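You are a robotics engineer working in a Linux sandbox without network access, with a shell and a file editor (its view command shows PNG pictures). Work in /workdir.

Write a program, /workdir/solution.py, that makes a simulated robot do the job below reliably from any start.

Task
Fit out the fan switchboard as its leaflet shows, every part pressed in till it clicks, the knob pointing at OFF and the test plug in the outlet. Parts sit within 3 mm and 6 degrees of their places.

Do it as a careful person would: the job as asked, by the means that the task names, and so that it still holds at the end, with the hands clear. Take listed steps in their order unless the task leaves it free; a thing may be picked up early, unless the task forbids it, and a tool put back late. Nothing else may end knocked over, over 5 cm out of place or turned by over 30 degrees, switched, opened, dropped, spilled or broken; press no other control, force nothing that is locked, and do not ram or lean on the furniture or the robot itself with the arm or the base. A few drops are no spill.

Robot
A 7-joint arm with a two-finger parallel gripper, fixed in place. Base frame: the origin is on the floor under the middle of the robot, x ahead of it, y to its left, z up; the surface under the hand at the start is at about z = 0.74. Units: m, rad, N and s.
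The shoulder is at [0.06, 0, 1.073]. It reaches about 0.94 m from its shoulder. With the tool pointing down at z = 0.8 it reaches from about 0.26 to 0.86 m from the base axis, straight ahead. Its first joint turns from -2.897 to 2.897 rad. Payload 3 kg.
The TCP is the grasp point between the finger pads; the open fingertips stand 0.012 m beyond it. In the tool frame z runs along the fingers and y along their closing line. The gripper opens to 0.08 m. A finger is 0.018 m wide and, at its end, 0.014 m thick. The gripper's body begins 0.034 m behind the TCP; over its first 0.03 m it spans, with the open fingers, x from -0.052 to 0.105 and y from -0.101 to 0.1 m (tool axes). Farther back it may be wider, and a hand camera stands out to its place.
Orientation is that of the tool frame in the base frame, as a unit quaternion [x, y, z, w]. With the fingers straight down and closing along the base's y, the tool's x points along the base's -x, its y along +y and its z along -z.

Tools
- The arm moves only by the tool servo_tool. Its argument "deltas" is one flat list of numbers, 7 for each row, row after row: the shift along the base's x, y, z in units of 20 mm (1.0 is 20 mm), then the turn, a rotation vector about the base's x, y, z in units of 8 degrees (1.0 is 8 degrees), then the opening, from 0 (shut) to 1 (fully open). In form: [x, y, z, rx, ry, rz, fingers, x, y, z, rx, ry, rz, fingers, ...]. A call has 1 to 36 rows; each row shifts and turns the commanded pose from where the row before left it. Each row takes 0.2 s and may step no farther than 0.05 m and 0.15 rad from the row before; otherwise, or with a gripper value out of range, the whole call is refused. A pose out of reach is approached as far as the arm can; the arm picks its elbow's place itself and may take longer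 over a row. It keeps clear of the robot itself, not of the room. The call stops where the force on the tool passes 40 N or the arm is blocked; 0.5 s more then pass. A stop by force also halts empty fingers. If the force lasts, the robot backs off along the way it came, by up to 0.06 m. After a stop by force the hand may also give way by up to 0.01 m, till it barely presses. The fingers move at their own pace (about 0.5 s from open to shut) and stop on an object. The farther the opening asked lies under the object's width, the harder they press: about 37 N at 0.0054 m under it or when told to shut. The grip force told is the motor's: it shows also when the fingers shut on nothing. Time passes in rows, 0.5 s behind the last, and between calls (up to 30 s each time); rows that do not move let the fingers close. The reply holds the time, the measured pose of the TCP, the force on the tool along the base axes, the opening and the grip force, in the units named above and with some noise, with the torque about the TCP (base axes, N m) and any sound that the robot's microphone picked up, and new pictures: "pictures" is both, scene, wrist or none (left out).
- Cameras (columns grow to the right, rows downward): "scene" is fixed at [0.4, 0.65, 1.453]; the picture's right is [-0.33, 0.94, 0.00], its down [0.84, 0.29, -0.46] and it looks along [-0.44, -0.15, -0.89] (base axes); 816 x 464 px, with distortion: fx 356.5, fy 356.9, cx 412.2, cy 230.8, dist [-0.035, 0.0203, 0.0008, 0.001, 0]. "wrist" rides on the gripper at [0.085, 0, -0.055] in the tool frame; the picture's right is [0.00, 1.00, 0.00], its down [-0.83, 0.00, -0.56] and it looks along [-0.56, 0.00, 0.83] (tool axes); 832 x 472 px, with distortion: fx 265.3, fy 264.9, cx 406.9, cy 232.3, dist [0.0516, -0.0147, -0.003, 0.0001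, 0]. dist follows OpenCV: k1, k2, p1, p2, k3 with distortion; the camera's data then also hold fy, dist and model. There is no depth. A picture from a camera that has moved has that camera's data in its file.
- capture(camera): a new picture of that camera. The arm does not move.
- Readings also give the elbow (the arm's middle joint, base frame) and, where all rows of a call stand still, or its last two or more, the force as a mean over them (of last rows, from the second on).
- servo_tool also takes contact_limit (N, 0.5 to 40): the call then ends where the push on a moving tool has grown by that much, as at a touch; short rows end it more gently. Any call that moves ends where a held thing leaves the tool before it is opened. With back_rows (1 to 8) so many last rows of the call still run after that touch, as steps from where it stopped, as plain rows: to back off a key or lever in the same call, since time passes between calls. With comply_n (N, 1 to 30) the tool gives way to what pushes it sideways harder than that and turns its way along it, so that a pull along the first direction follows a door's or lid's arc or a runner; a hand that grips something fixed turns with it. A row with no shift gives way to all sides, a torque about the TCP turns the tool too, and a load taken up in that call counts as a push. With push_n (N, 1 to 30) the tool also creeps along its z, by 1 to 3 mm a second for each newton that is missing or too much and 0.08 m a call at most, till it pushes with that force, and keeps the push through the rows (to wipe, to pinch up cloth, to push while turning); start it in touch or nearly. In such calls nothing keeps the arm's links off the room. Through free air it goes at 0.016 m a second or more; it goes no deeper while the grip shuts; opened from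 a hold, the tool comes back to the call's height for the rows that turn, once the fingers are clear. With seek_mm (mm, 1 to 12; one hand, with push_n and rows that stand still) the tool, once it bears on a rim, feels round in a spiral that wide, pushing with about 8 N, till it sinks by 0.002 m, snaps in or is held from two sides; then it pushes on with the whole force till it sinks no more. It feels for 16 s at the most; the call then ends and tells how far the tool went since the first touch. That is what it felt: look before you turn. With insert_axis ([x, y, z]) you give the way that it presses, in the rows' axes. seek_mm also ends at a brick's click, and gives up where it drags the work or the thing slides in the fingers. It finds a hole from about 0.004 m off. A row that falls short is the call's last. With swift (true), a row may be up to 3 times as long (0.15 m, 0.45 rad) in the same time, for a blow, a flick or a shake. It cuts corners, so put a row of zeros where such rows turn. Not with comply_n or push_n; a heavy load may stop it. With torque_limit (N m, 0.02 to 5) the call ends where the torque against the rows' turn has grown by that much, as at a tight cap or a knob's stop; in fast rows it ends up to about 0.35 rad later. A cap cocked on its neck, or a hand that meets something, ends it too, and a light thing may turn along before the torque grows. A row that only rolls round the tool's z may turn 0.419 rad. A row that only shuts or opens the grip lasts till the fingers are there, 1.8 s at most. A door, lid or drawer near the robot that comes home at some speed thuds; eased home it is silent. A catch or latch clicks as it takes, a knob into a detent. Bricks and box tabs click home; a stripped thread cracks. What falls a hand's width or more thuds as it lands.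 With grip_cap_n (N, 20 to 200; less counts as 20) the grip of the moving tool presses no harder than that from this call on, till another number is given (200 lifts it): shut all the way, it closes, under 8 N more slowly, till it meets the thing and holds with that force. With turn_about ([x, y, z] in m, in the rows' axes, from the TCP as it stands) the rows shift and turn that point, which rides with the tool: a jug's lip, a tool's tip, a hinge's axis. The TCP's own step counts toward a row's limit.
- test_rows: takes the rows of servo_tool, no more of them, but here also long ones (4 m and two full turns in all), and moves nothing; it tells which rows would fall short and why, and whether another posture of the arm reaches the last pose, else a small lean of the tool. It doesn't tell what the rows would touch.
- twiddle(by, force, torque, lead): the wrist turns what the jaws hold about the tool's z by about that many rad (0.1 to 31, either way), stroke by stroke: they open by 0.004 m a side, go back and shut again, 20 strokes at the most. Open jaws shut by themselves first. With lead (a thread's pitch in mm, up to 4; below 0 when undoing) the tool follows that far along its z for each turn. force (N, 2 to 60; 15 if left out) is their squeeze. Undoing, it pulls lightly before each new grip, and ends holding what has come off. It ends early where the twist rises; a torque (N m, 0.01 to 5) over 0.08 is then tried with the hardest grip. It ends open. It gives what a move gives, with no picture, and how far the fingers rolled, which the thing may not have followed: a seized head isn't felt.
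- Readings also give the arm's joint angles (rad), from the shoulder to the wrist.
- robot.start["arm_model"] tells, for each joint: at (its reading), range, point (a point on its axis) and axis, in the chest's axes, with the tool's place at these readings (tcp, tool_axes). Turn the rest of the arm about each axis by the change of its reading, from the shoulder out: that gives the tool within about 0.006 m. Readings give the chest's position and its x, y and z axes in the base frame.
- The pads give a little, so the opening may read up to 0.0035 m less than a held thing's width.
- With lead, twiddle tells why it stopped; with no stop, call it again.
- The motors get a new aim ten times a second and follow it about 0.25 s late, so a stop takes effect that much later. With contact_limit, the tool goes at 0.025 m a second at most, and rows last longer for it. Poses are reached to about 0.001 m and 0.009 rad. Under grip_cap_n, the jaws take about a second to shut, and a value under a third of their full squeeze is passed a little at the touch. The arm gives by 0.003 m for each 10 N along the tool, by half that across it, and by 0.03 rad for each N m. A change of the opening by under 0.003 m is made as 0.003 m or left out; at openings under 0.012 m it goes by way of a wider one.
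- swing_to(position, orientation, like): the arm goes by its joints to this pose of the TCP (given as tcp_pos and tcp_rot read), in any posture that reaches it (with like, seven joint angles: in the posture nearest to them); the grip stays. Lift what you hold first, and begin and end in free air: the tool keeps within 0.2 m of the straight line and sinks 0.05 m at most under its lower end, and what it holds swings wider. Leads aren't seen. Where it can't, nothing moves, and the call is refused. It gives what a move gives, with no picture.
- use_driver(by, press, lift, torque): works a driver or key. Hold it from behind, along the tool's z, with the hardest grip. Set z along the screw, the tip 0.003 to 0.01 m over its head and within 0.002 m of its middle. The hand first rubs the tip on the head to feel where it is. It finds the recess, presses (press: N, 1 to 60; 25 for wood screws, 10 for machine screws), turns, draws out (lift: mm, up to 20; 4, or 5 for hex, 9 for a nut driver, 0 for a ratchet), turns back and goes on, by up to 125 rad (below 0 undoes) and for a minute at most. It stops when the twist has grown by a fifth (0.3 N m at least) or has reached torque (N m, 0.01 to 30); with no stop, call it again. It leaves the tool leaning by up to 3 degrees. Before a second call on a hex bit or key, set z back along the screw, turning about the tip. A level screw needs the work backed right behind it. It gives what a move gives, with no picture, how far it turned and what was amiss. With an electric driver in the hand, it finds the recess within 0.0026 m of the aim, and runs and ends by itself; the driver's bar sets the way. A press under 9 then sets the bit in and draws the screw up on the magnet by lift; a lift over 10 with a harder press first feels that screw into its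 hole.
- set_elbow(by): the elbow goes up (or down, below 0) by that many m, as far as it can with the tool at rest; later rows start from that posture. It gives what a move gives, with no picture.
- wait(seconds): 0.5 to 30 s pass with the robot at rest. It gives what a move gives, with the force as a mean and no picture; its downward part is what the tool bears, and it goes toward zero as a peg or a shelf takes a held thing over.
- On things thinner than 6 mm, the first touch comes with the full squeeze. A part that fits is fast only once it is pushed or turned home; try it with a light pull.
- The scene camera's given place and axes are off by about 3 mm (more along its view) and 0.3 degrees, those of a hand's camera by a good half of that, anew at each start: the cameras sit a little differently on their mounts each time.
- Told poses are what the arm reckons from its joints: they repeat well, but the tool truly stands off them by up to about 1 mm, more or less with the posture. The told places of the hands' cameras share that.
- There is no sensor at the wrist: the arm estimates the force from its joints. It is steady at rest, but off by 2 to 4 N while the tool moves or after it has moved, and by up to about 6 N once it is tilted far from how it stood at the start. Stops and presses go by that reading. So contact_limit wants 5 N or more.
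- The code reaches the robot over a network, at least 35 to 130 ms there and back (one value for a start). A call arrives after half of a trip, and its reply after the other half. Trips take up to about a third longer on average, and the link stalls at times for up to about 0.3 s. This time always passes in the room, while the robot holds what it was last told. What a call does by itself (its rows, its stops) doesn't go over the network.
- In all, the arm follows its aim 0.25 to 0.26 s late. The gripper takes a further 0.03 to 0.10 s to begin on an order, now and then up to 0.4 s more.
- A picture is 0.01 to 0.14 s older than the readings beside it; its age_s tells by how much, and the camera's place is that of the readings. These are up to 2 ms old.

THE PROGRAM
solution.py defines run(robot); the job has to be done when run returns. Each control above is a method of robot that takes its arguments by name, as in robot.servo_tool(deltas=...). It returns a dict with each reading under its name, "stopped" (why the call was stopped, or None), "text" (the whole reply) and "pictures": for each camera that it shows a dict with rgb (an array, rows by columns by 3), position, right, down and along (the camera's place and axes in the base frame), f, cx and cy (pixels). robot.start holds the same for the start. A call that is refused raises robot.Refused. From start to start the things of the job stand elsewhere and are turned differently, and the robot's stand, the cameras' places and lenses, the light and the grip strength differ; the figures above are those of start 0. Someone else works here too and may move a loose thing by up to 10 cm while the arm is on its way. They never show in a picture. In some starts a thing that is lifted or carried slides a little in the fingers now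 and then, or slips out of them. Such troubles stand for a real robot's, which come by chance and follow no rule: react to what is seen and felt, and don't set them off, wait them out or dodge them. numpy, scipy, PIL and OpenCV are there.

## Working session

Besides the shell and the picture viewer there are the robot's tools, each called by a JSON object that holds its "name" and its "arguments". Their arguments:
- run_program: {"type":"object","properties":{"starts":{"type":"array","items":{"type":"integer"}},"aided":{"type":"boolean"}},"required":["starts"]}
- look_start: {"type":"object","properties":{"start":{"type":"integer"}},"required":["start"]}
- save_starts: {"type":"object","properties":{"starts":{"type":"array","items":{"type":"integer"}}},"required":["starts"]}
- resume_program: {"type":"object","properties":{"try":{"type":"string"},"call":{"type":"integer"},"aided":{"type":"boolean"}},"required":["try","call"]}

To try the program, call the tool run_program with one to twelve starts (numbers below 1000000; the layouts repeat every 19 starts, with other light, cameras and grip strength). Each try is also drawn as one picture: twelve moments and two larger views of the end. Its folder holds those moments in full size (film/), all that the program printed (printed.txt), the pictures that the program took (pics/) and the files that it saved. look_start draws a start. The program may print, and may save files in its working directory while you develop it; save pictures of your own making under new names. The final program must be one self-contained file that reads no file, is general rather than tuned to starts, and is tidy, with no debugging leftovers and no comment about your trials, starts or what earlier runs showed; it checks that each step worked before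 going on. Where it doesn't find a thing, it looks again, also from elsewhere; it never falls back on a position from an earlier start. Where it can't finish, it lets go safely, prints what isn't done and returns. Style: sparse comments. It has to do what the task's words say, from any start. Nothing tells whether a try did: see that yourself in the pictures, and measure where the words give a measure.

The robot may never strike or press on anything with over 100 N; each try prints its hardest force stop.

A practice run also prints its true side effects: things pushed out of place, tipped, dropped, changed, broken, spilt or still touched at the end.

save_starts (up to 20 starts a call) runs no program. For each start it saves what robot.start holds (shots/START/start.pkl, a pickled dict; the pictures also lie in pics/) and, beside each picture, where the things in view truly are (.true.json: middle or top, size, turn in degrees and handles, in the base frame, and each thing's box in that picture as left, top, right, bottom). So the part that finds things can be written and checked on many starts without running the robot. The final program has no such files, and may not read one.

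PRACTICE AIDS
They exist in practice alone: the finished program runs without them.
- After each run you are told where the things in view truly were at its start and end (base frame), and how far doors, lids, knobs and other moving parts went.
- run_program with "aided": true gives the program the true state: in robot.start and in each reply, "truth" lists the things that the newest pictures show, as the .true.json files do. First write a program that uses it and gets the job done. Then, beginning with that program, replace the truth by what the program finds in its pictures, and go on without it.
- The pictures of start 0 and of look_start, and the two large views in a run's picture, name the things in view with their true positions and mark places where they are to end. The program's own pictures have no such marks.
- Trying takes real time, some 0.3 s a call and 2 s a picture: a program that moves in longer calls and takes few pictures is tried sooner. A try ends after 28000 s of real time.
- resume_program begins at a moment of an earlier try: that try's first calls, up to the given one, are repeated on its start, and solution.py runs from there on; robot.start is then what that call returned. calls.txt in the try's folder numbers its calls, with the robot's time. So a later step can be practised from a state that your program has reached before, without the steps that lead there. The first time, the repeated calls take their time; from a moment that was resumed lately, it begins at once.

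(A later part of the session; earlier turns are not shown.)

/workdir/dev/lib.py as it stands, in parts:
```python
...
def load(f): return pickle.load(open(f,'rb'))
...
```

View /workdir/runs/043_start80/film.png

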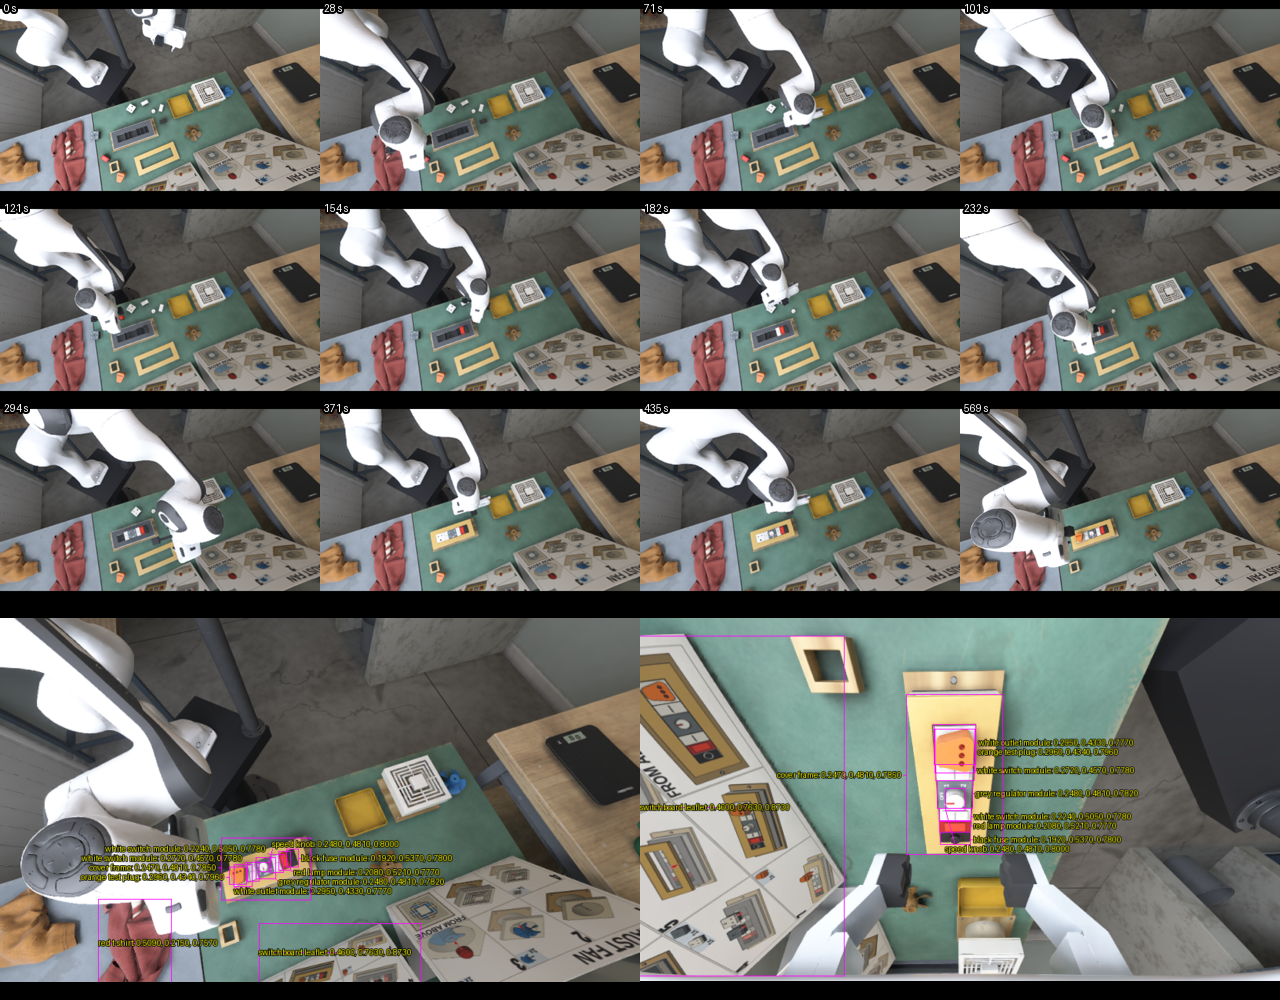

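```bash
cd /workdir && ls runs/043_start80 runs/043_start80/film && head -20 runs/043_start80/calls.txt | cut -c1-200 && cat dev/stops.py
```

```text
runs/043_start80:
calls.txt
film
film.png
pics
printed.txt
solution.py

runs/043_start80/film:
00_0s.png
01_28s.png
02_71s.png
03_101s.png
04_121s.png
05_154s.png
06_182s.png
07_232s.png
08_294s.png
09_371s.png
10_435s.png
11_569s.png
1 2.6 s servo_tool
2 3.6 s servo_tool
3 6.7 s test_rows
4 11.0 s servo_tool
5 11.9 s servo_tool
6 12.1 s test_rows
7 15.5 s servo_tool
8 16.5 s servo_tool
9 16.6 s test_rows
10 19.3 s servo_tool
11 20.3 s servo_tool
12 20.4 s test_rows
13 23.1 s servo_tool
14 24.1 s servo_tool
15 24.2 s test_rows
16 27.5 s servo_tool
17 28.5 s servo_tool
18 28.6 s test_rows
19 30.5 s servo_tool
20 31.4 s servo_tool
import glob,re,sys
for R in sorted(g for a in sys.argv[1:] for g in glob.glob(f'/workdir/runs/{a}_start*')):
    cur=step=None; out=[]; n={}
    for l in open(R+'/log.txt'):
        t=l[:6].strip(); l=l[6:]
        m=re.match(r' advance (.*) \(',l)
        if m: cur=m[1]
        m=re.match(r' (take|insert|set_down|press|free_hand|ease_frame_down|turn_to_off|survey|line_up)',l)
        if m: step=m[1]; n[cur,step]=n.get((cur,step),0)+1
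        m=re.search(r'stopped in row \d+: (.{22})',l)
        if m and not m[1].startswith('it sank'):
            why=m[1]
            if why.startswith('the force on the tool '):
                why='contact' if 'changed by' in l else 'FORCE'+'(snap)'*('snap' in l)+'(seek)'*('seek' in l)
                if why=='contact' and step in('set_down','press','line_up','ease_frame_down'): continue
            elif 'held thing' in why: why='slip'
            out.append(f'{t} {cur}/{step} {why}')
        if 'heard: pop' in l: out.append(f'{t} POP')
    odd=[f'{c}:{s}x{k}' for (c,s),k in n.items() if s in('press','ease_frame_down','turn_to_off') and not (c=='cover frame' and s=='press' and k==1) or s=='line_up' and k>1]
    print(R[-7:],'; '.join(out),'||',' '.join(odd))
```

{"name": "run_program", "arguments": {"starts": [85,86,87,88,89,90,91,92,93,94,95,96]}}

```text
start 85: the program ran to its end; ended at 337 s after 164 calls; force stops 1, the hardest at 40 N; side effects: none; picture: runs/044_start85/film.png
truly, at the start (base frame, m): black fuse module middle [0.215, 0.359, 0.758], turned 98.0 degrees; red lamp module middle [0.19, 0.439, 0.755], turned -136.0 degrees; white switch module middle [0.27, 0.404, 0.756], turned 28.0 degrees; grey regulator module middle [0.339, 0.299, 0.759], turned 156.0 degrees; white switch module middle [0.057, 0.495, 0.756], turned 14.0 degrees; white outlet module middle [0.209, 0.625, 0.754], turned -145.0 degrees; cover frame middle [0.381, 0.599, 0.745], turned -49.0 degrees; speed knob middle [0.156, 0.49, 0.749], turned -174.0 degrees; orange test plug middle [0.491, 0.376, 0.761], turned -108.0 degrees; yellow scrap tray middle [0.043, 0.658, 0.752], turned -45.0 degrees; white grille middle [-0.088, 0.774,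 0.822], turned -45.0 degrees; red spinner nut middle [-0.088, 0.774, 0.815], turned -45.0 degrees
truly, at the end (base frame, m): black fuse module middle [0.263, 0.537, 0.781], turned 135.0 degrees; red lamp module middle [0.279, 0.521, 0.778], turned -45.0 degrees; white switch module middle [0.295, 0.505, 0.778], turned 135.0 degrees; grey regulator module middle [0.318, 0.481, 0.782], turned -45.0 degrees; white switch module middle [0.342, 0.457, 0.778], turned -45.0 degrees; white outlet module middle [0.366, 0.433, 0.777], turned -45.0 degrees; cover frame middle [0.318, 0.481, 0.785], turned 135.0 degrees; speed knob middle [0.318, 0.481, 0.8], turned -45.0 degrees; orange test plug middle [0.367, 0.434, 0.796], turned -45.0 degrees; switchboard leaflet middle [0.508, 0.736, 0.873], turned -46.0 degrees; red t-shirt middle [0.58, 0.215, 0.757], its own corners (two of the hem, then the upper outer ends) [[0.689, 0.241, 0.757], [0.545, 0.302, 0.753], [0.418, 0.128, 0.761], [0.515, 0.095, 0.784]], the middle of its top edge [0.575, 0.154, 0.741], 36% lying open; yellow scrap tray middle [0.043, 0.658, 0.752], turned -45.0 degrees
All parts have clicked home.

start 86: the program ran to its end; ended at 503 s after 245 calls; force stops 0; side effects: none; picture: runs/044_start86/film.png
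truly, at the start (base frame, m): black fuse module middle [0.032, 0.71, 0.758], turned -3.0 degrees; red lamp module middle [0.449, 0.396, 0.755], turned -114.0 degrees; white switch module middle [0.379, 0.441, 0.756], turned -84.0 degrees; grey regulator module middle [0.414, 0.624, 0.759], turned -169.0 degrees; white switch module middle [0.352, 0.393, 0.756], turned -103.0 degrees; white outlet module middle [0.26, 0.433, 0.754], turned -179.0 degrees; cover frame middle [0.194, 0.698, 0.745], turned -4.0 degrees; speed knob middle [0.023, 0.506, 0.749], turned -148.0 degrees; orange test plug middle [0.357, 0.74, 0.762], turned -167.0 degrees; yellow scrap tray middle [-0.085, 0.495, 0.752], turned 0.0 degrees; white grille middle [-0.26, 0.485, 0.822], turned 0.0 degrees; cracked impeller middle [-0.093, 0.67, 0.756], turned 0.0 degrees
truly, at the end (base frame, m): black fuse module middle [0.156, 0.565, 0.78], turned 0.0 degrees; red lamp module middle [0.179, 0.565, 0.777], turned 0.0 degrees; white switch module middle [0.201, 0.565, 0.778], turned 0.0 degrees; grey regulator module middle [0.235, 0.565, 0.782], turned 0.0 degrees; white switch module middle [0.269, 0.565, 0.778], turned 0.0 degrees; white outlet module middle [0.302, 0.565, 0.777], turned 0.0 degrees; cover frame middle [0.235, 0.565, 0.785], turned -180.0 degrees; speed knob middle [0.235, 0.565, 0.8], turned 0.0 degrees; orange test plug middle [0.302, 0.566, 0.796], turned 0.0 degrees; red t-shirt middle [0.608, 0.562, 0.757], its own corners (two of the hem, then the upper outer ends) [[0.666, 0.658, 0.757], [0.521, 0.599, 0.753], [0.555, 0.387, 0.761], [0.646, 0.431, 0.784]], the middle of its top edge [0.648, 0.516, 0.741], 36% lying open; switchboard leaflet middle [0.188, 0.918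, 0.873], turned -4.0 degrees; yellow scrap tray middle [-0.085, 0.495, 0.752], turned 0.0 degrees
All parts have clicked home.

start 87: the program ran to its end; ended at 539 s after 254 calls; force stops 0; side effects: none; picture: runs/044_start87/film.png
truly, at the start (base frame, m): black fuse module middle [0.557, -0.013, 0.759], turned 176.0 degrees; red lamp module middle [0.308, 0.052, 0.755], turned -164.0 degrees; white switch module middle [0.374, -0.017, 0.756], turned -96.0 degrees; grey regulator module middle [0.33, 0.174, 0.759], turned -44.0 degrees; white switch module middle [0.34, 0.281, 0.756], turned -33.0 degrees; white outlet module middle [0.342, 0.355, 0.754], turned -178.0 degrees; cover frame middle [0.617, 0.242, 0.745], turned -96.0 degrees; speed knob middle [0.464, 0.344, 0.749], turned 72.0 degrees; orange test plug middle [0.65, 0.062, 0.761], turned -146.0 degrees; yellow scrap tray middle [0.395, 0.485, 0.752], turned -90.0 degrees; cracked impeller middle [0.57, 0.493, 0.756], turned -90.0 degrees; white grille middle [0.385, 0.66, 0.822], turned -90.0 degrees; red spinner nut middle [0.385, 0.66, 0.815], turned -90.0 degrees; switchboard leaflet middle [0.816, 0.219, 0.873], turned -87.0 degrees
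truly, at the end (base frame, m): black fuse module middle [0.465, 0.244, 0.78], turned -90.0 degrees; red lamp module middle [0.465, 0.221, 0.778], turned -90.0 degrees; white switch module middle [0.465, 0.199, 0.778], turned -90.0 degrees; grey regulator module middle [0.465, 0.165, 0.782], turned -90.0 degrees; white switch module middle [0.465, 0.131, 0.778], turned -90.0 degrees; white outlet module middle [0.465, 0.097, 0.777], turned -90.0 degrees; cover frame middle [0.465, 0.165, 0.785], turned -90.0 degrees; speed knob middle [0.465, 0.165, 0.8], turned -93.0 degrees; orange test plug middle [0.466, 0.098, 0.796], turned -90.0 degrees; red t-shirt middle [0.462, -0.208, 0.757], its own corners (two of the hem, then the upper outer ends) [[0.558, -0.267, 0.757], [0.499, -0.122, 0.753], [0.287, -0.155, 0.761], [0.331, -0.247, 0.784]], the middle of its top edge [0.415, -0.248, 0.741], 36% lying open; switchboard leaflet middle [0.816, 0.219, 0.873], turned -87.0 degrees; yellow scrap tray middle [0.395, 0.485, 0.752], turned -90.0 degrees
All parts have clicked home.

start 88: the program ran to its end; ended at 327 s after 157 calls; force stops 0; side effects: none; picture: runs/044_start88/film.png
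truly, at the start (base frame, m): black fuse module middle [0.37, 0.417, 0.758], turned -38.0 degrees; red lamp module middle [0.153, 0.482, 0.755], turned -16.0 degrees; white switch module middle [0.252, 0.381, 0.756], turned 97.0 degrees; grey regulator module middle [0.075, 0.519, 0.759], turned 165.0 degrees; white switch module middle [0.203, 0.419, 0.756], turned -68.0 degrees; white outlet module middle [-0.001, 0.591, 0.754], turned -116.0 degrees; cover frame middle [0.312, 0.715, 0.745], turned 121.0 degrees; speed knob middle [0.084, 0.678, 0.749], turned -141.0 degrees; orange test plug middle [0.439, 0.482, 0.761], turned -118.0 degrees; red t-shirt middle [0.509, 0.285, 0.757], its own corners (two of the hem, then the upper outer ends) [[0.619, 0.312, 0.757], [0.474, 0.373, 0.753], [0.348, 0.199, 0.761], [0.444, 0.166, 0.784]], the middle of its top edge [0.504, 0.224, 0.741], 36% lying open; orange t-shirt middle [0.702, 0.018, 0.756], its own corners (two of the hem, then the upper outer ends) [[0.796, -0.043, 0.742], [0.723, -0.001, 0.749], [0.649, -0.04, 0.741], [0.722, -0.008, 0.741]], the middle of its top edge [0.621, 0.181, 0.753], 34% lying open
truly, at the end (base frame, m): black fuse module middle [0.192, 0.607, 0.78], turned -45.0 degrees; red lamp module middle [0.208, 0.591, 0.778], turned -45.0 degrees; white switch module middle [0.272, 0.528, 0.778], turned 135.0 degrees; grey regulator module middle [0.248, 0.551, 0.782], turned -45.0 degrees; white switch module middle [0.224, 0.576, 0.778], turned -45.0 degrees; white outlet module middle [0.295, 0.504, 0.777], turned -45.0 degrees; cover frame middle [0.248, 0.551, 0.785], turned 135.0 degrees; speed knob middle [0.248, 0.551, 0.8], turned -43.0 degrees; orange test plug middle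 [0.296, 0.504, 0.796], turned -45.0 degrees; red t-shirt middle [0.509, 0.285, 0.757], its own corners (two of the hem, then the upper outer ends) [[0.619, 0.312, 0.757], [0.474, 0.373, 0.753], [0.348, 0.199, 0.761], [0.444, 0.166, 0.784]], the middle of its top edge [0.504, 0.224, 0.741], 36% lying open; switchboard leaflet middle [0.492, 0.813, 0.873], turned -42.0 degrees; yellow scrap tray middle [-0.028, 0.728, 0.752], turned -45.0 degrees
All parts have clicked home.

start 89: the program ran to its end; ended at 366 s after 171 calls; force stops 0; side effects: none; picture: runs/044_start89/film.png
truly, at the start (base frame, m): black fuse module middle [0.227, 0.343, 0.758], turned -21.0 degrees; red lamp module middle [0.156, 0.348, 0.755], turned 126.0 degrees; white switch module middle [0.111, 0.453, 0.756], turned 167.0 degrees; grey regulator module middle [0.329, 0.318, 0.759], turned -106.0 degrees; white switch module middle [0.031, 0.502, 0.756], turned -43.0 degrees; white outlet module middle [0.182, 0.75, 0.754], turned -153.0 degrees; cover frame middle [0.347, 0.591, 0.745], turned 122.0 degrees; speed knob middle [0.116, 0.706, 0.749], turned -119.0 degrees; orange test plug middle [0.458, 0.436, 0.762], turned -137.0 degrees
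truly, at the end (base frame, m): black fuse module middle [0.192, 0.537, 0.78], turned -45.0 degrees; red lamp module middle [0.208, 0.521, 0.778], turned 135.0 degrees; white switch module middle [0.224, 0.505, 0.778], turned 135.0 degrees; grey regulator module middle [0.248, 0.481, 0.782], turned -45.0 degrees; white switch module middle [0.272, 0.457, 0.778], turned -45.0 degrees; white outlet module middle [0.295, 0.433, 0.777], turned -45.0 degrees; cover frame middle [0.248, 0.481, 0.785], turned -45.0 degrees; speed knob middle [0.248, 0.481, 0.8], turned -45.0 degrees; orange test plug middle [0.296, 0.434, 0.796], turned -45.0 degrees; red t-shirt middle [0.509, 0.215, 0.757], its own corners (two of the hem, then the upper outer ends) [[0.619, 0.241, 0.757], [0.474, 0.302, 0.753], [0.348, 0.128, 0.761], [0.444, 0.095, 0.784]], the middle of its top edge [0.504, 0.154, 0.741], 36% lying open; switchboard leaflet middle [0.477, 0.745, 0.873], turned -49.0 degrees; yellow scrap tray middle [-0.028, 0.658, 0.752], turned -45.0 degrees
All parts have clicked home.

start 90: the program ran to its end; ended at 366 s after 182 calls; force stops 0; side effects: none; picture: runs/044_start90/film.png
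truly, at the start (base frame, m): black fuse module middle [0.057, 0.459, 0.758], turned -97.0 degrees; red lamp module middle [0.174, 0.355, 0.755], turned 45.0 degrees; white switch module middle [0.158, 0.427, 0.756], turned 158.0 degrees; grey regulator module middle [0.382, 0.414, 0.759], turned 77.0 degrees; white switch module middle [0.244, 0.344, 0.756], turned 41.0 degrees; white outlet module middle [-0.007, 0.511, 0.754], turned 137.0 degrees; cover frame middle [0.289, 0.692, 0.745], turned -52.0 degrees; speed knob middle [0.102, 0.725, 0.749], turned -5.0 degrees; orange test plug middle [0.433, 0.559, 0.761], turned 50.0 degrees; yellow scrap tray middle [-0.063, 0.693, 0.752], turned -45.0 degrees; cracked impeller middle [0.055, 0.822, 0.756], turned -45.0 degrees; switchboard leaflet middle [0.465, 0.771, 0.873], turned -46.0 degrees
truly, at the end (base frame, m): black fuse module middle [0.157, 0.572, 0.78], turned -45.0 degrees; red lamp module middle [0.173, 0.556, 0.778], turned 135.0 degrees; white switch module middle [0.189, 0.54, 0.778], turned 135.0 degrees; grey regulator module middle [0.212, 0.516, 0.782], turned -45.0 degrees; white switch module middle [0.236, 0.492, 0.778], turned 135.0 degrees; white outlet module middle [0.26, 0.468, 0.777], turned -45.0 degrees; cover frame middle [0.212, 0.516, 0.785], turned -45.0 degrees; speed knob middle [0.212, 0.516, 0.8], turned -46.0 degrees; orange test plug middle [0.261, 0.469, 0.796], turned -45.0 degrees; red t-shirt middle [0.474, 0.25, 0.757], its own corners (two of the hem, then the upper outer ends) [[0.583, 0.277, 0.757], [0.439, 0.338, 0.753], [0.312, 0.164, 0.761], [0.408, 0.13, 0.784]], the middle of its top edge [0.469, 0.189, 0.741], 36% lying open; switchboard leaflet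 middle [0.465, 0.771, 0.873], turned -46.0 degrees; yellow scrap tray middle [-0.063, 0.693, 0.752], turned -45.0 degrees
All parts have clicked home.

start 91: the program ran to its end; ended at 352 s after 168 calls; force stops 0; side effects: none; picture: runs/044_start91/film.png
truly, at the start (base frame, m): black fuse module middle [0.39, 0.001, 0.758], turned 35.0 degrees; red lamp module middle [0.556, -0.055, 0.755], turned -65.0 degrees; white switch module middle [0.353, 0.172, 0.756], turned 117.0 degrees; grey regulator module middle [0.489, -0.088, 0.759], turned -6.0 degrees; white switch module middle [0.637, 0.34, 0.756], turned -36.0 degrees; white outlet module middle [0.374, 0.287, 0.754], turned 9.0 degrees; cover frame middle [0.674, 0.171, 0.745], turned -92.0 degrees; speed knob middle [0.59, 0.278, 0.749], turned -176.0 degrees; orange test plug middle [0.621, -0.046, 0.763], turned 94.0 degrees; yellow scrap tray middle [0.445, 0.435, 0.752], turned -90.0 degrees; switchboard leaflet middle [0.863, 0.121, 0.873], turned -86.0 degrees; cracked impeller middle [0.62, 0.443, 0.756], turned -90.0 degrees
truly, at the end (base frame, m): black fuse module middle [0.515, 0.194, 0.78], turned 90.0 degrees; red lamp module middle [0.515, 0.171, 0.778], turned 90.0 degrees; white switch module middle [0.515, 0.081, 0.778], turned 90.0 degrees; grey regulator module middle [0.515, 0.115, 0.782], turned -91.0 degrees; white switch module middle [0.515, 0.149, 0.778], turned -90.0 degrees; white outlet module middle [0.515, 0.048, 0.777], turned -90.0 degrees; cover frame middle [0.515, 0.115, 0.785], turned 90.0 degrees; speed knob middle [0.515, 0.115, 0.8], turned -91.0 degrees; orange test plug middle [0.516, 0.048, 0.796], turned -90.0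 degrees; red t-shirt middle [0.512, -0.258, 0.757], its own corners (two of the hem, then the upper outer ends) [[0.608, -0.317, 0.757], [0.549, -0.172, 0.753], [0.337, -0.205, 0.761], [0.381, -0.297, 0.784]], the middle of its top edge [0.465, -0.298, 0.741], 36% lying open; switchboard leaflet middle [0.863, 0.121, 0.873], turned -86.0 degrees; yellow scrap tray middle [0.445, 0.435, 0.752], turned -90.0 degrees
All parts have clicked home.

start 92: the program ran to its end; ended at 326 s after 157 calls; force stops 1, the hardest at 40 N; side effects: none; picture: runs/044_start92/film.png
truly, at the start (base frame, m): black fuse module middle [0.393, 0.388, 0.758], turned 165.0 degrees; red lamp module middle [0.203, 0.369, 0.755], turned 98.0 degrees; white switch module middle [0.173, 0.706, 0.756], turned -114.0 degrees; grey regulator module middle [0.282, 0.273, 0.759], turned 169.0 degrees; white switch module middle [0.098, 0.51, 0.756], turned -55.0 degrees; white outlet module middle [0.063, 0.567, 0.754], turned -142.0 degrees; cover frame middle [0.364, 0.623, 0.745], turned -42.0 degrees; speed knob middle [0.159, 0.428, 0.749], turned -101.0 degrees; orange test plug middle [0.448, 0.432, 0.761], turned -102.0 degrees; switchboard leaflet middle [0.473, 0.761, 0.873], turned -45.0 degrees; red t-shirt middle [0.545, 0.25, 0.757], its own corners (two of the hem, then the upper outer ends) [[0.654, 0.277, 0.757], [0.51, 0.338, 0.753], [0.383, 0.164, 0.761], [0.479, 0.13, 0.784]], the middle of its top edge [0.54, 0.189, 0.741], 36% lying open
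truly, at the end (base frame, m): black fuse module middle [0.227, 0.572, 0.78], turned 135.0 degrees; red lamp module middle [0.243, 0.556, 0.778], turned 135.0 degrees; white switch module middle [0.259, 0.54, 0.778], turned -45.0 degrees; grey regulator module middle [0.283, 0.517, 0.781], turned -45.0 degrees; white switch module middle [0.307, 0.492, 0.778], turned -45.0 degrees; white outlet module middle [0.331, 0.468, 0.777], turned -45.0 degrees; cover frame middle [0.283, 0.516, 0.785], turned 135.0 degrees; speed knob middle [0.283, 0.517, 0.8], turned -45.0 degrees; orange test plug middle [0.331, 0.469, 0.796], turned -45.0 degrees; switchboard leaflet middle [0.473, 0.761, 0.873], turned -45.0 degrees; red t-shirt middle [0.545, 0.25, 0.757], its own corners (two of the hem, then the upper outer ends) [[0.654, 0.277, 0.757], [0.51, 0.338, 0.753], [0.383, 0.164, 0.761], [0.479, 0.13, 0.784]], the middle of its top edge [0.54, 0.189, 0.741], 36% lying open; yellow scrap tray middle [0.007, 0.693, 0.752], turned -45.0 degrees
All parts have clicked home.

start 93: the program ran to its end; ended at 878 s after 365 calls; force stops 0; side effects: none; picture: runs/044_start93/film.png
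truly, at the start (base frame, m): black fuse module middle [0.144, 0.458, 0.758], turned -50.0 degrees; red lamp module middle [0.5, 0.497, 0.755], turned -99.0 degrees; white switch module middle [0.187, 0.337, 0.756], turned -73.0 degrees; grey regulator module middle [0.426, 0.462, 0.759], turned -148.0 degrees; white switch module middle [0.036, 0.617, 0.756], turned -141.0 degrees; white outlet module middle [0.074, 0.669, 0.754], turned -132.0 degrees; cover frame middle [0.276, 0.65, 0.745], turned -40.0 degrees; speed knob middle [0.066, 0.476, 0.749], turned 8.0 degrees; orange test plug middle [0.441, 0.571, 0.761], turned 141.0 degrees; red t-shirt middle [0.474, 0.25, 0.757], its own corners (two of the hem, then the upper outer ends) [[0.583, 0.277, 0.757], [0.439, 0.338, 0.753], [0.312, 0.164, 0.761], [0.408, 0.13, 0.784]], the middle of its top edge [0.469, 0.189, 0.741], 36% lying open; orange t-shirt middle [0.667, -0.018, 0.756], its own corners (two of the hem, then the upper outer ends) [[0.761, -0.078, 0.742], [0.688, -0.037, 0.749], [0.613, -0.076, 0.741], [0.687, -0.043, 0.741]], the middle of its top edge [0.586, 0.146, 0.753], 34% lying open
truly, at the end (base frame, m): black fuse module middle [0.157, 0.572, 0.78], turned 135.0 degrees; red lamp module middle [0.173, 0.556, 0.778], turned -45.0 degrees; white switch module middle [0.189, 0.54, 0.778], turned -45.0 degrees; grey regulator module middle [0.212, 0.516, 0.782], turned -45.0 degrees; white switch module middle [0.236, 0.492, 0.778], turned 135.0 degrees; white outlet module middle [0.26, 0.468, 0.777], turned -45.0 degrees; cover frame middle [0.212, 0.516, 0.785], turned -45.0 degrees; speed knob middle [0.212, 0.516, 0.8], turned -44.0 degrees; orange test plug middle [0.261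, 0.469, 0.796], turned -45.0 degrees; red t-shirt middle [0.474, 0.25, 0.757], its own corners (two of the hem, then the upper outer ends) [[0.583, 0.277, 0.757], [0.439, 0.338, 0.753], [0.312, 0.164, 0.761], [0.408, 0.13, 0.784]], the middle of its top edge [0.469, 0.189, 0.741], 36% lying open; switchboard leaflet middle [0.42, 0.789, 0.873], turned -46.0 degrees; yellow scrap tray middle [-0.063, 0.693, 0.752], turned -45.0 degrees
All parts have clicked home.

start 94: the program ran to its end; ended at 513 s after 232 calls; force stops 0; side effects: none; picture: runs/044_start94/film.png
truly, at the start (base frame, m): black fuse module middle [0.302, 0.341, 0.758], turned 109.0 degrees; red lamp module middle [0.376, 0.373, 0.755], turned -152.0 degrees; white switch module middle [0.136, 0.585, 0.756], turned 75.0 degrees; grey regulator module middle [0.244, 0.422, 0.759], turned -145.0 degrees; white switch module middle [0.5, 0.504, 0.756], turned 21.0 degrees; white outlet module middle [0.093, 0.663, 0.754], turned -78.0 degrees; cover frame middle [0.387, 0.734, 0.745], turned -45.0 degrees; speed knob middle [0.268, 0.734, 0.749], turned 177.0 degrees; orange test plug middle [0.41, 0.445, 0.761], turned 89.0 degrees; red t-shirt middle [0.545, 0.321, 0.757], its own corners (two of the hem, then the upper outer ends) [[0.654, 0.347, 0.757], [0.51, 0.408, 0.753], [0.383, 0.234, 0.761], [0.479, 0.201, 0.784]], the middle of its top edge [0.54, 0.26, 0.741], 36% lying open
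truly, at the end (base frame, m): black fuse module middle [0.227, 0.643, 0.78], turned 135.0 degrees; red lamp module middle [0.243, 0.627, 0.778], turned -45.0 degrees; white switch module middle [0.259, 0.611, 0.778], turned 135.0 degrees; grey regulator module middle [0.283, 0.587, 0.782], turned -45.0 degrees; white switch module middle [0.307, 0.563, 0.778], turned 135.0 degrees; white outlet module middle [0.331, 0.539, 0.777], turned -45.0 degrees; cover frame middle [0.283, 0.587, 0.785], turned -45.0 degrees; speed knob middle [0.283, 0.587, 0.8], turned -45.0 degrees; orange test plug middle [0.331, 0.54, 0.796], turned -45.0 degrees; red t-shirt middle [0.545, 0.321, 0.757], its own corners (two of the hem, then the upper outer ends) [[0.654, 0.347, 0.757], [0.51, 0.408, 0.753], [0.383, 0.234, 0.761], [0.479, 0.201, 0.784]], the middle of its top edge [0.54, 0.26, 0.741], 36% lying open; switchboard leaflet middle [0.531, 0.84, 0.873], turned -47.0 degrees; yellow scrap tray middle [0.007, 0.764, 0.752], turned -45.0 degrees
All parts have clicked home.

start 95: the program ran to its end; ended at 516 s after 216 calls; force stops 0; side effects: none; picture: runs/044_start95/film.png
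truly, at the start (base frame, m): black fuse module middle [0.301, 0.614, 0.758], turned 48.0 degrees; red lamp module middle [0.411, 0.535, 0.755], turned 127.0 degrees; white switch module middle [0.177, 0.364, 0.756], turned -118.0 degrees; grey regulator module middle [0.351, 0.345, 0.759], turned -158.0 degrees; white switch module middle [0.35, 0.273, 0.756], turned 125.0 degrees; white outlet module middle [0.273, 0.346, 0.754], turned -86.0 degrees; cover frame middle [0.102, 0.578, 0.745], turned 18.0 degrees; speed knob middle [0.061, 0.318, 0.749], turned 138.0 degrees; orange test plug middle [0.413, 0.664, 0.756], turned 14.0 degrees; switchboard leaflet middle [0.207, 0.783, 0.873], turned 0.0 degrees
truly, at the end (base frame, m): black fuse module middle [0.156, 0.465, 0.78], turned 0.0 degrees; red lamp module middle [0.179, 0.465, 0.778], turned 180.0 degrees; white switch module middle [0.269, 0.465, 0.778], turned 0.0 degrees; grey regulator module middle [0.235, 0.465, 0.782], turned 0.0 degrees; white switch module middle [0.201, 0.465, 0.778], turned 0.0 degrees; white outlet module middle [0.302, 0.465, 0.777], turned 0.0 degrees; cover frame middle [0.235, 0.465, 0.785], turned 0.0 degrees; speed knob middle [0.235, 0.465, 0.8], turned 0.0 degrees; orange test plug middle [0.302, 0.466, 0.796], turned 0.0 degrees; switchboard leaflet middle [0.207, 0.783, 0.873], turned 0.0 degrees; red t-shirt middle [0.608, 0.462, 0.757], its own corners (two of the hem, then the upper outer ends) [[0.667, 0.558, 0.757], [0.522, 0.499, 0.753], [0.555, 0.287, 0.761], [0.647, 0.331, 0.784]], the middle of its top edge [0.648, 0.415, 0.741], 36% lying open; yellow scrap tray middle [-0.085, 0.395, 0.752], turned 0.0 degrees
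All parts have clicked home.

start 96: the program ran to its end; ended at 638 s after 300 calls; force stops 1, the hardest at 40 N; side effects: none; picture: runs/044_start96/film.png
truly, at the start (base frame, m): black fuse module middle [0.543, -0.028, 0.758], turned -163.0 degrees; red lamp module middle [0.455, -0.335, 0.755], turned -34.0 degrees; white switch module middle [0.281, -0.217, 0.756], turned 87.0 degrees; grey regulator module middle [0.366, -0.108, 0.759], turned -3.0 degrees; white switch module middle [0.253, -0.279, 0.756], turned 123.0 degrees; white outlet module middle [0.478, 0.041, 0.754], turned -139.0 degrees; cover frame middle [0.63, -0.219, 0.745], turned -108.0 degrees; speed knob middle [0.459, -0.071, 0.749], turned 158.0 degrees; orange test plug middle [0.403, -0.43, 0.761], turned -4.0 degrees; red t-shirt middle [0.18, -0.474, 0.757], its own corners (two of the hem, then the upper outer ends) [[0.206, -0.583, 0.757], [0.267, -0.439, 0.753], [0.093, -0.312, 0.761], [0.06, -0.408, 0.784]], the middle of its top edge [0.119, -0.469, 0.741], 36% lying open; switchboard leaflet middle [0.712, -0.445, 0.873], turned -136.0 degrees
truly, at the end (base frame, m): black fuse module middle [0.501, -0.156, 0.78], turned -135.0 degrees; red lamp module middle [0.486, -0.172, 0.778], turned 45.0 degrees; white switch module middle [0.469, -0.188, 0.778], turned 45.0 degrees; grey regulator module middle [0.446, -0.212, 0.782], turned -135.0 degrees; white switch module middle [0.422, -0.236, 0.779], turned -135.0 degrees; white outlet module middle [0.398, -0.26, 0.777], turned -135.0 degrees; cover frame middle [0.446, -0.212, 0.785], turned -135.0 degrees; speed knob middle [0.446, -0.212, 0.8], turned -135.0 degrees; orange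 test plug middle [0.399, -0.26, 0.796], turned -135.0 degrees; red t-shirt middle [0.18, -0.474, 0.757], its own corners (two of the hem, then the upper outer ends) [[0.206, -0.583, 0.757], [0.267, -0.439, 0.753], [0.093, -0.312, 0.761], [0.06, -0.408, 0.784]], the middle of its top edge [0.119, -0.469, 0.741], 36% lying open; switchboard leaflet middle [0.712, -0.445, 0.873], turned -136.0 degrees; yellow scrap tray middle [0.622, 0.064, 0.752], turned -135.0 degrees
All parts have clicked home.
```

View /workdir/runs/044_start93/film.png

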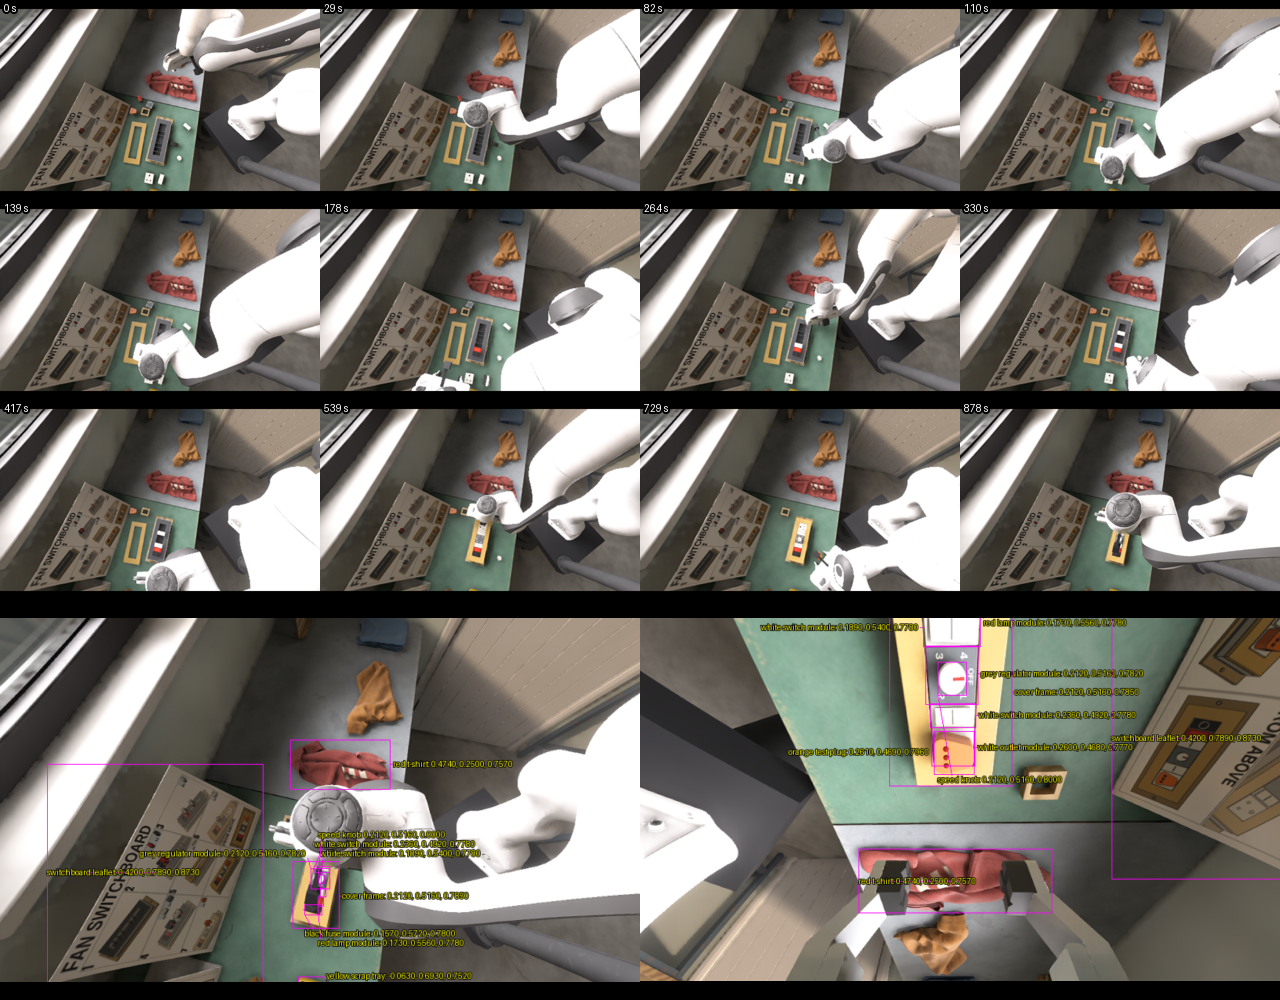

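```bash
cd /workdir && ls runs/044_start93/pics | wc -l && ls runs/044_start93/pics | head -6 && cat runs/044_start93/pics/$(ls runs/044_start93/pics | grep json | sed -n 12p); echo; grep -v "servo_tool$\|test_rows$" runs/044_start93/calls.txt | head; cmp solution.py runs/044_start93/solution.py && echo same
```

```text
180
000_scene.json
000_scene.png
000_wrist.json
000_wrist.png
002_wrist.json
002_wrist.png
{"position": [0.2134, 0.4128, 0.851], "right": [-0.2578, -0.9662, 0.001], "down": [-0.8, 0.2141, 0.5604], "along": [-0.5417, 0.1438, -0.8282], "f": 265.3, "cx": 406.9, "cy": 232.3, "fy": 264.9, "dist": [0.0516, -0.0147, -0.003, 0.0001, 0], "model": "radial", "age_s": 0.05}
same
```

```bash
cd /workdir && cat > dev/resurveys.py <<'E'
import glob,json,sys,re
import numpy as np
for R in sorted(g for a in sys.argv[1:] for g in glob.glob(f'/workdir/runs/{a}_start*')):
    fs=sorted(glob.glob(R+'/pics/*_wrist.json'))[1:]
    n=[int(f.split('/')[-1][:3]) for f in fs]
    z=[json.load(open(f))['position'][2] for f in fs]
    t={int(l.split()[0]):float(l.split()[1]) for l in open(R+'/calls.txt')}
    groups=[];cur=[]
    for i,(k,h) in enumerate(zip(n,z)):
        if h>0.945 and (not cur or (k-n[cur[-1]]<=5 and t[k]-t[n[cur[-1]]]<9)): cur.append(i)
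        else:
            if len(cur)>=5: groups.append(cur)
            cur=[i] if h>0.945 else []
    if len(cur)>=5: groups.append(cur)
    print(R[-7:],len(groups)-1,[(n[g[0]-1],n[g[0]],round(t[n[g[0]]])) for g in groups[1:]])
E
python3 dev/resurveys.py 043 044
```

```text
start73 0 []
start74 1 [(157, 165, 370)]
start75 0 []
start76 0 []
start77 0 []
start78 0 []
start79 0 []
start80 0 []
start81 0 []
start82 2 [(98, 106, 262), (177, 186, 434)]
start83 1 [(82, 88, 202)]
start84 0 []
start85 0 []
start86 1 [(199, 206, 422)]Traceback (most recent call last):
  File "/workdir/dev/resurveys.py", line 10, in <module>
    if h>0.945 and (not cur or (k-n[cur[-1]]<=5 and t[k]-t[n[cur[-1]]]<9)): cur.append(i)
                                                    ~^^^
KeyError: 256
```

```bash
cd /workdir && tail -3 runs/044_start87/calls.txt; ls runs/044_start87/pics | tail -6; python3 - <<'E'
import glob,json
for s in (93,):
    R=f'/workdir/runs/044_start{s}'
    print(' '.join(f"{f.split('/')[-1][:3]}:{json.load(open(f))['position'][2]:.2f}" for f in sorted(glob.glob(R+'/pics/*_wrist.json'))))
E
```

```text
252 535.8 s servo_tool
253 536.7 s servo_tool
254 538.8 s servo_tool
281_wrist.json
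281_wrist.png
286_wrist.json
286_wrist.png
291_wrist.json
291_wrist.png
000:1.06 002:1.14 006:1.01 010:0.97 013:0.96 017:0.96 020:0.96 024:0.97 028:0.98 032:0.87 039:0.85 047:0.87 054:0.88 060:0.89 064:0.87 070:0.88 076:0.89 080:0.87 088:1.00 092:0.97 095:0.96 098:0.95 102:0.96 105:0.97 109:0.97 113:0.87 119:0.89 125:0.89 129:0.90 134:0.81 141:0.87 144:0.87 150:0.89 156:0.89 160:0.87 166:0.85 173:0.87 180:1.00 183:0.96 187:0.96 190:0.95 193:0.95 196:0.98 199:0.97 204:0.87 208:1.00 212:0.96 215:0.96 218:0.96 221:0.96 224:0.97 227:0.99 231:0.87 236:0.89 241:0.89 245:0.87 250:0.89 255:0.89 259:0.85 264:0.88 269:0.90 275:0.89 284:0.90 287:0.86 292:0.89 298:0.91 301:0.84 309:1.02 312:0.98 315:0.95 318:0.96 321:0.95 324:0.98 327:0.99 331:0.83 336:0.82 343:0.86 348:0.84 357:0.90 362:0.87 368:0.81 372:0.88 377:0.86 384:0.81 389:0.90 395:0.87 398:0.87 403:0.90 410:0.90
```

```bash
cd /workdir && cat > dev/resurveys.py <<'E'
import glob,json,sys
for R in sorted(g for a in sys.argv[1:] for g in glob.glob(f'/workdir/runs/{a}_start*')):
    fs=sorted(glob.glob(R+'/pics/*_wrist.json'))[2:]
    n=[int(f.split('/')[-1][:3]) for f in fs]
    z=[json.load(open(f))['position'][2] for f in fs]
    groups=[];cur=[]
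    for i,h in enumerate(z+[0]):
        if h>0.925: cur.append(i)
        else:
            if len(cur)>=5: groups.append(cur)
            cur=[]
    print(R[-7:],len(groups)-1,[(n[g[0]-1],n[g[0]],len(g)) for g in groups[1:]], 'first',len(groups[0]))
E
python3 dev/resurveys.py 043 044
python3 - <<'E'
import cv2,numpy as np
R='/workdir/runs/044_start93/pics/'
ns=[28,80,88,166,173,180,204,208,227,301,309,331]
ims=[]
for k in ns:
    im=cv2.resize(cv2.imread(R+f'{k:03d}_wrist.png'),(500,284),interpolation=cv2.INTER_AREA)
    cv2.putText(im,str(k),(5,22),0,0.8,(0,255,255),2); ims.append(im)
cv2.imwrite('/workdir/v/m93.png',np.vstack([np.hstack(ims[i:i+3]) for i in range(0,12,3)]))
E
```

```text
start73 0 [] first 7
start74 1 [(157, 165, 7)] first 7
start75 0 [] first 7
start76 0 [] first 7
start77 0 [] first 7
start78 0 [] first 7
start79 0 [] first 7
start80 2 [(128, 136, 7), (220, 227, 7)] first 7
start81 1 [(169, 173, 7)] first 7
start82 2 [(98, 106, 7), (177, 186, 7)] first 7
start83 1 [(82, 88, 7)] first 7
start84 1 [(168, 177, 7)] first 7
start85 0 [] first 7
start86 1 [(199, 206, 7)] first 7
start87 3 [(113, 121, 7), (145, 150, 7), (236, 244, 7)] first 7
start88 0 [] first 7
start89 0 [] first 7
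start90 1 [(130, 134, 7)] first 7
start91 0 [] first 7
start92 0 [] first 7
start93 4 [(80, 88, 7), (173, 180, 7), (204, 208, 7), (301, 309, 7)] first 7
start94 1 [(79, 83, 24)] first 7
start95 0 [] first 7
start96 2 [(175, 185, 7), (211, 216, 7)] first 7
```

View /workdir/v/m93.png

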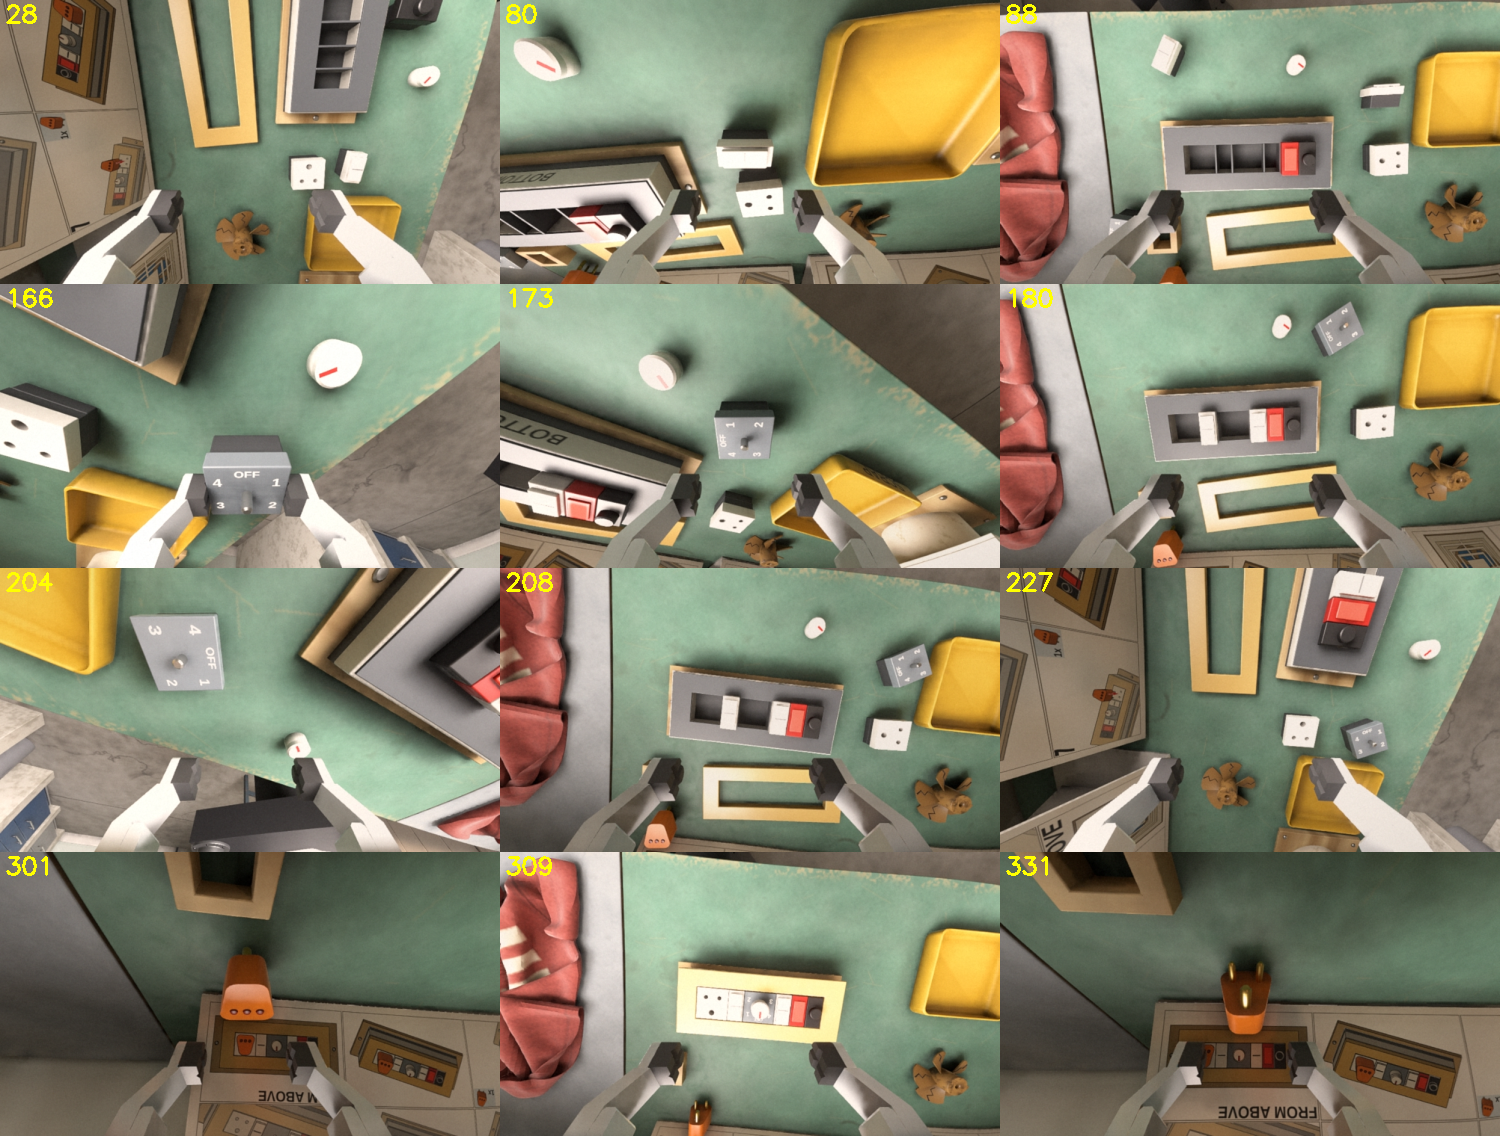

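```bash
cd /workdir && python3 - <<'E'
import glob,json,cv2,numpy as np
R='/workdir/runs/044_start94'
fs=sorted(glob.glob(R+'/pics/*_wrist.json'))
print(' '.join(f"{f.split('/')[-1][:3]}:{json.load(open(f))['position'][2]:.2f}" for f in fs))
n=[int(f.split('/')[-1][:3]) for f in fs]
i=n.index(79)
ns=[n[2],n[i-3],n[i-2],n[i-1],n[i],n[i+1],n[i+2],n[i+7],n[i+8],n[i+15],n[i+25],n[i+26]]
ims=[]
for k in ns:
    im=cv2.resize(cv2.imread(R+f'/pics/{k:03d}_wrist.png'),(500,284),interpolation=cv2.INTER_AREA)
    cv2.putText(im,str(k),(5,22),0,0.8,(0,255,255),2); ims.append(im)
cv2.imwrite('/workdir/v/m94.png',np.vstack([np.hstack(ims[i:i+3]) for i in range(0,12,3)]))
E
```

```text
000:1.05 002:1.14 006:1.01 010:0.97 013:0.96 017:0.96 020:0.96 024:0.97 029:0.98 033:0.87 040:0.89 046:0.89 050:0.87 057:0.89 063:0.89 067:0.87 073:0.89 079:0.89 083:1.00 087:0.97 090:0.95 093:0.95 097:0.95 100:0.97 105:0.99 109:1.01 112:0.98 116:0.95 119:0.97 122:0.96 125:0.98 131:0.98 135:1.00 138:0.96 141:0.96 145:0.95 148:0.96 151:0.97 155:0.98 162:1.01 165:0.98 168:0.99 172:0.87 177:0.89 184:0.89 187:0.87 193:0.89 199:0.90 202:0.87 207:0.89 213:0.89 216:0.86 221:0.88 227:0.91 237:0.90 240:0.86 246:0.90 251:0.91 255:0.87 260:0.90 265:0.91
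```

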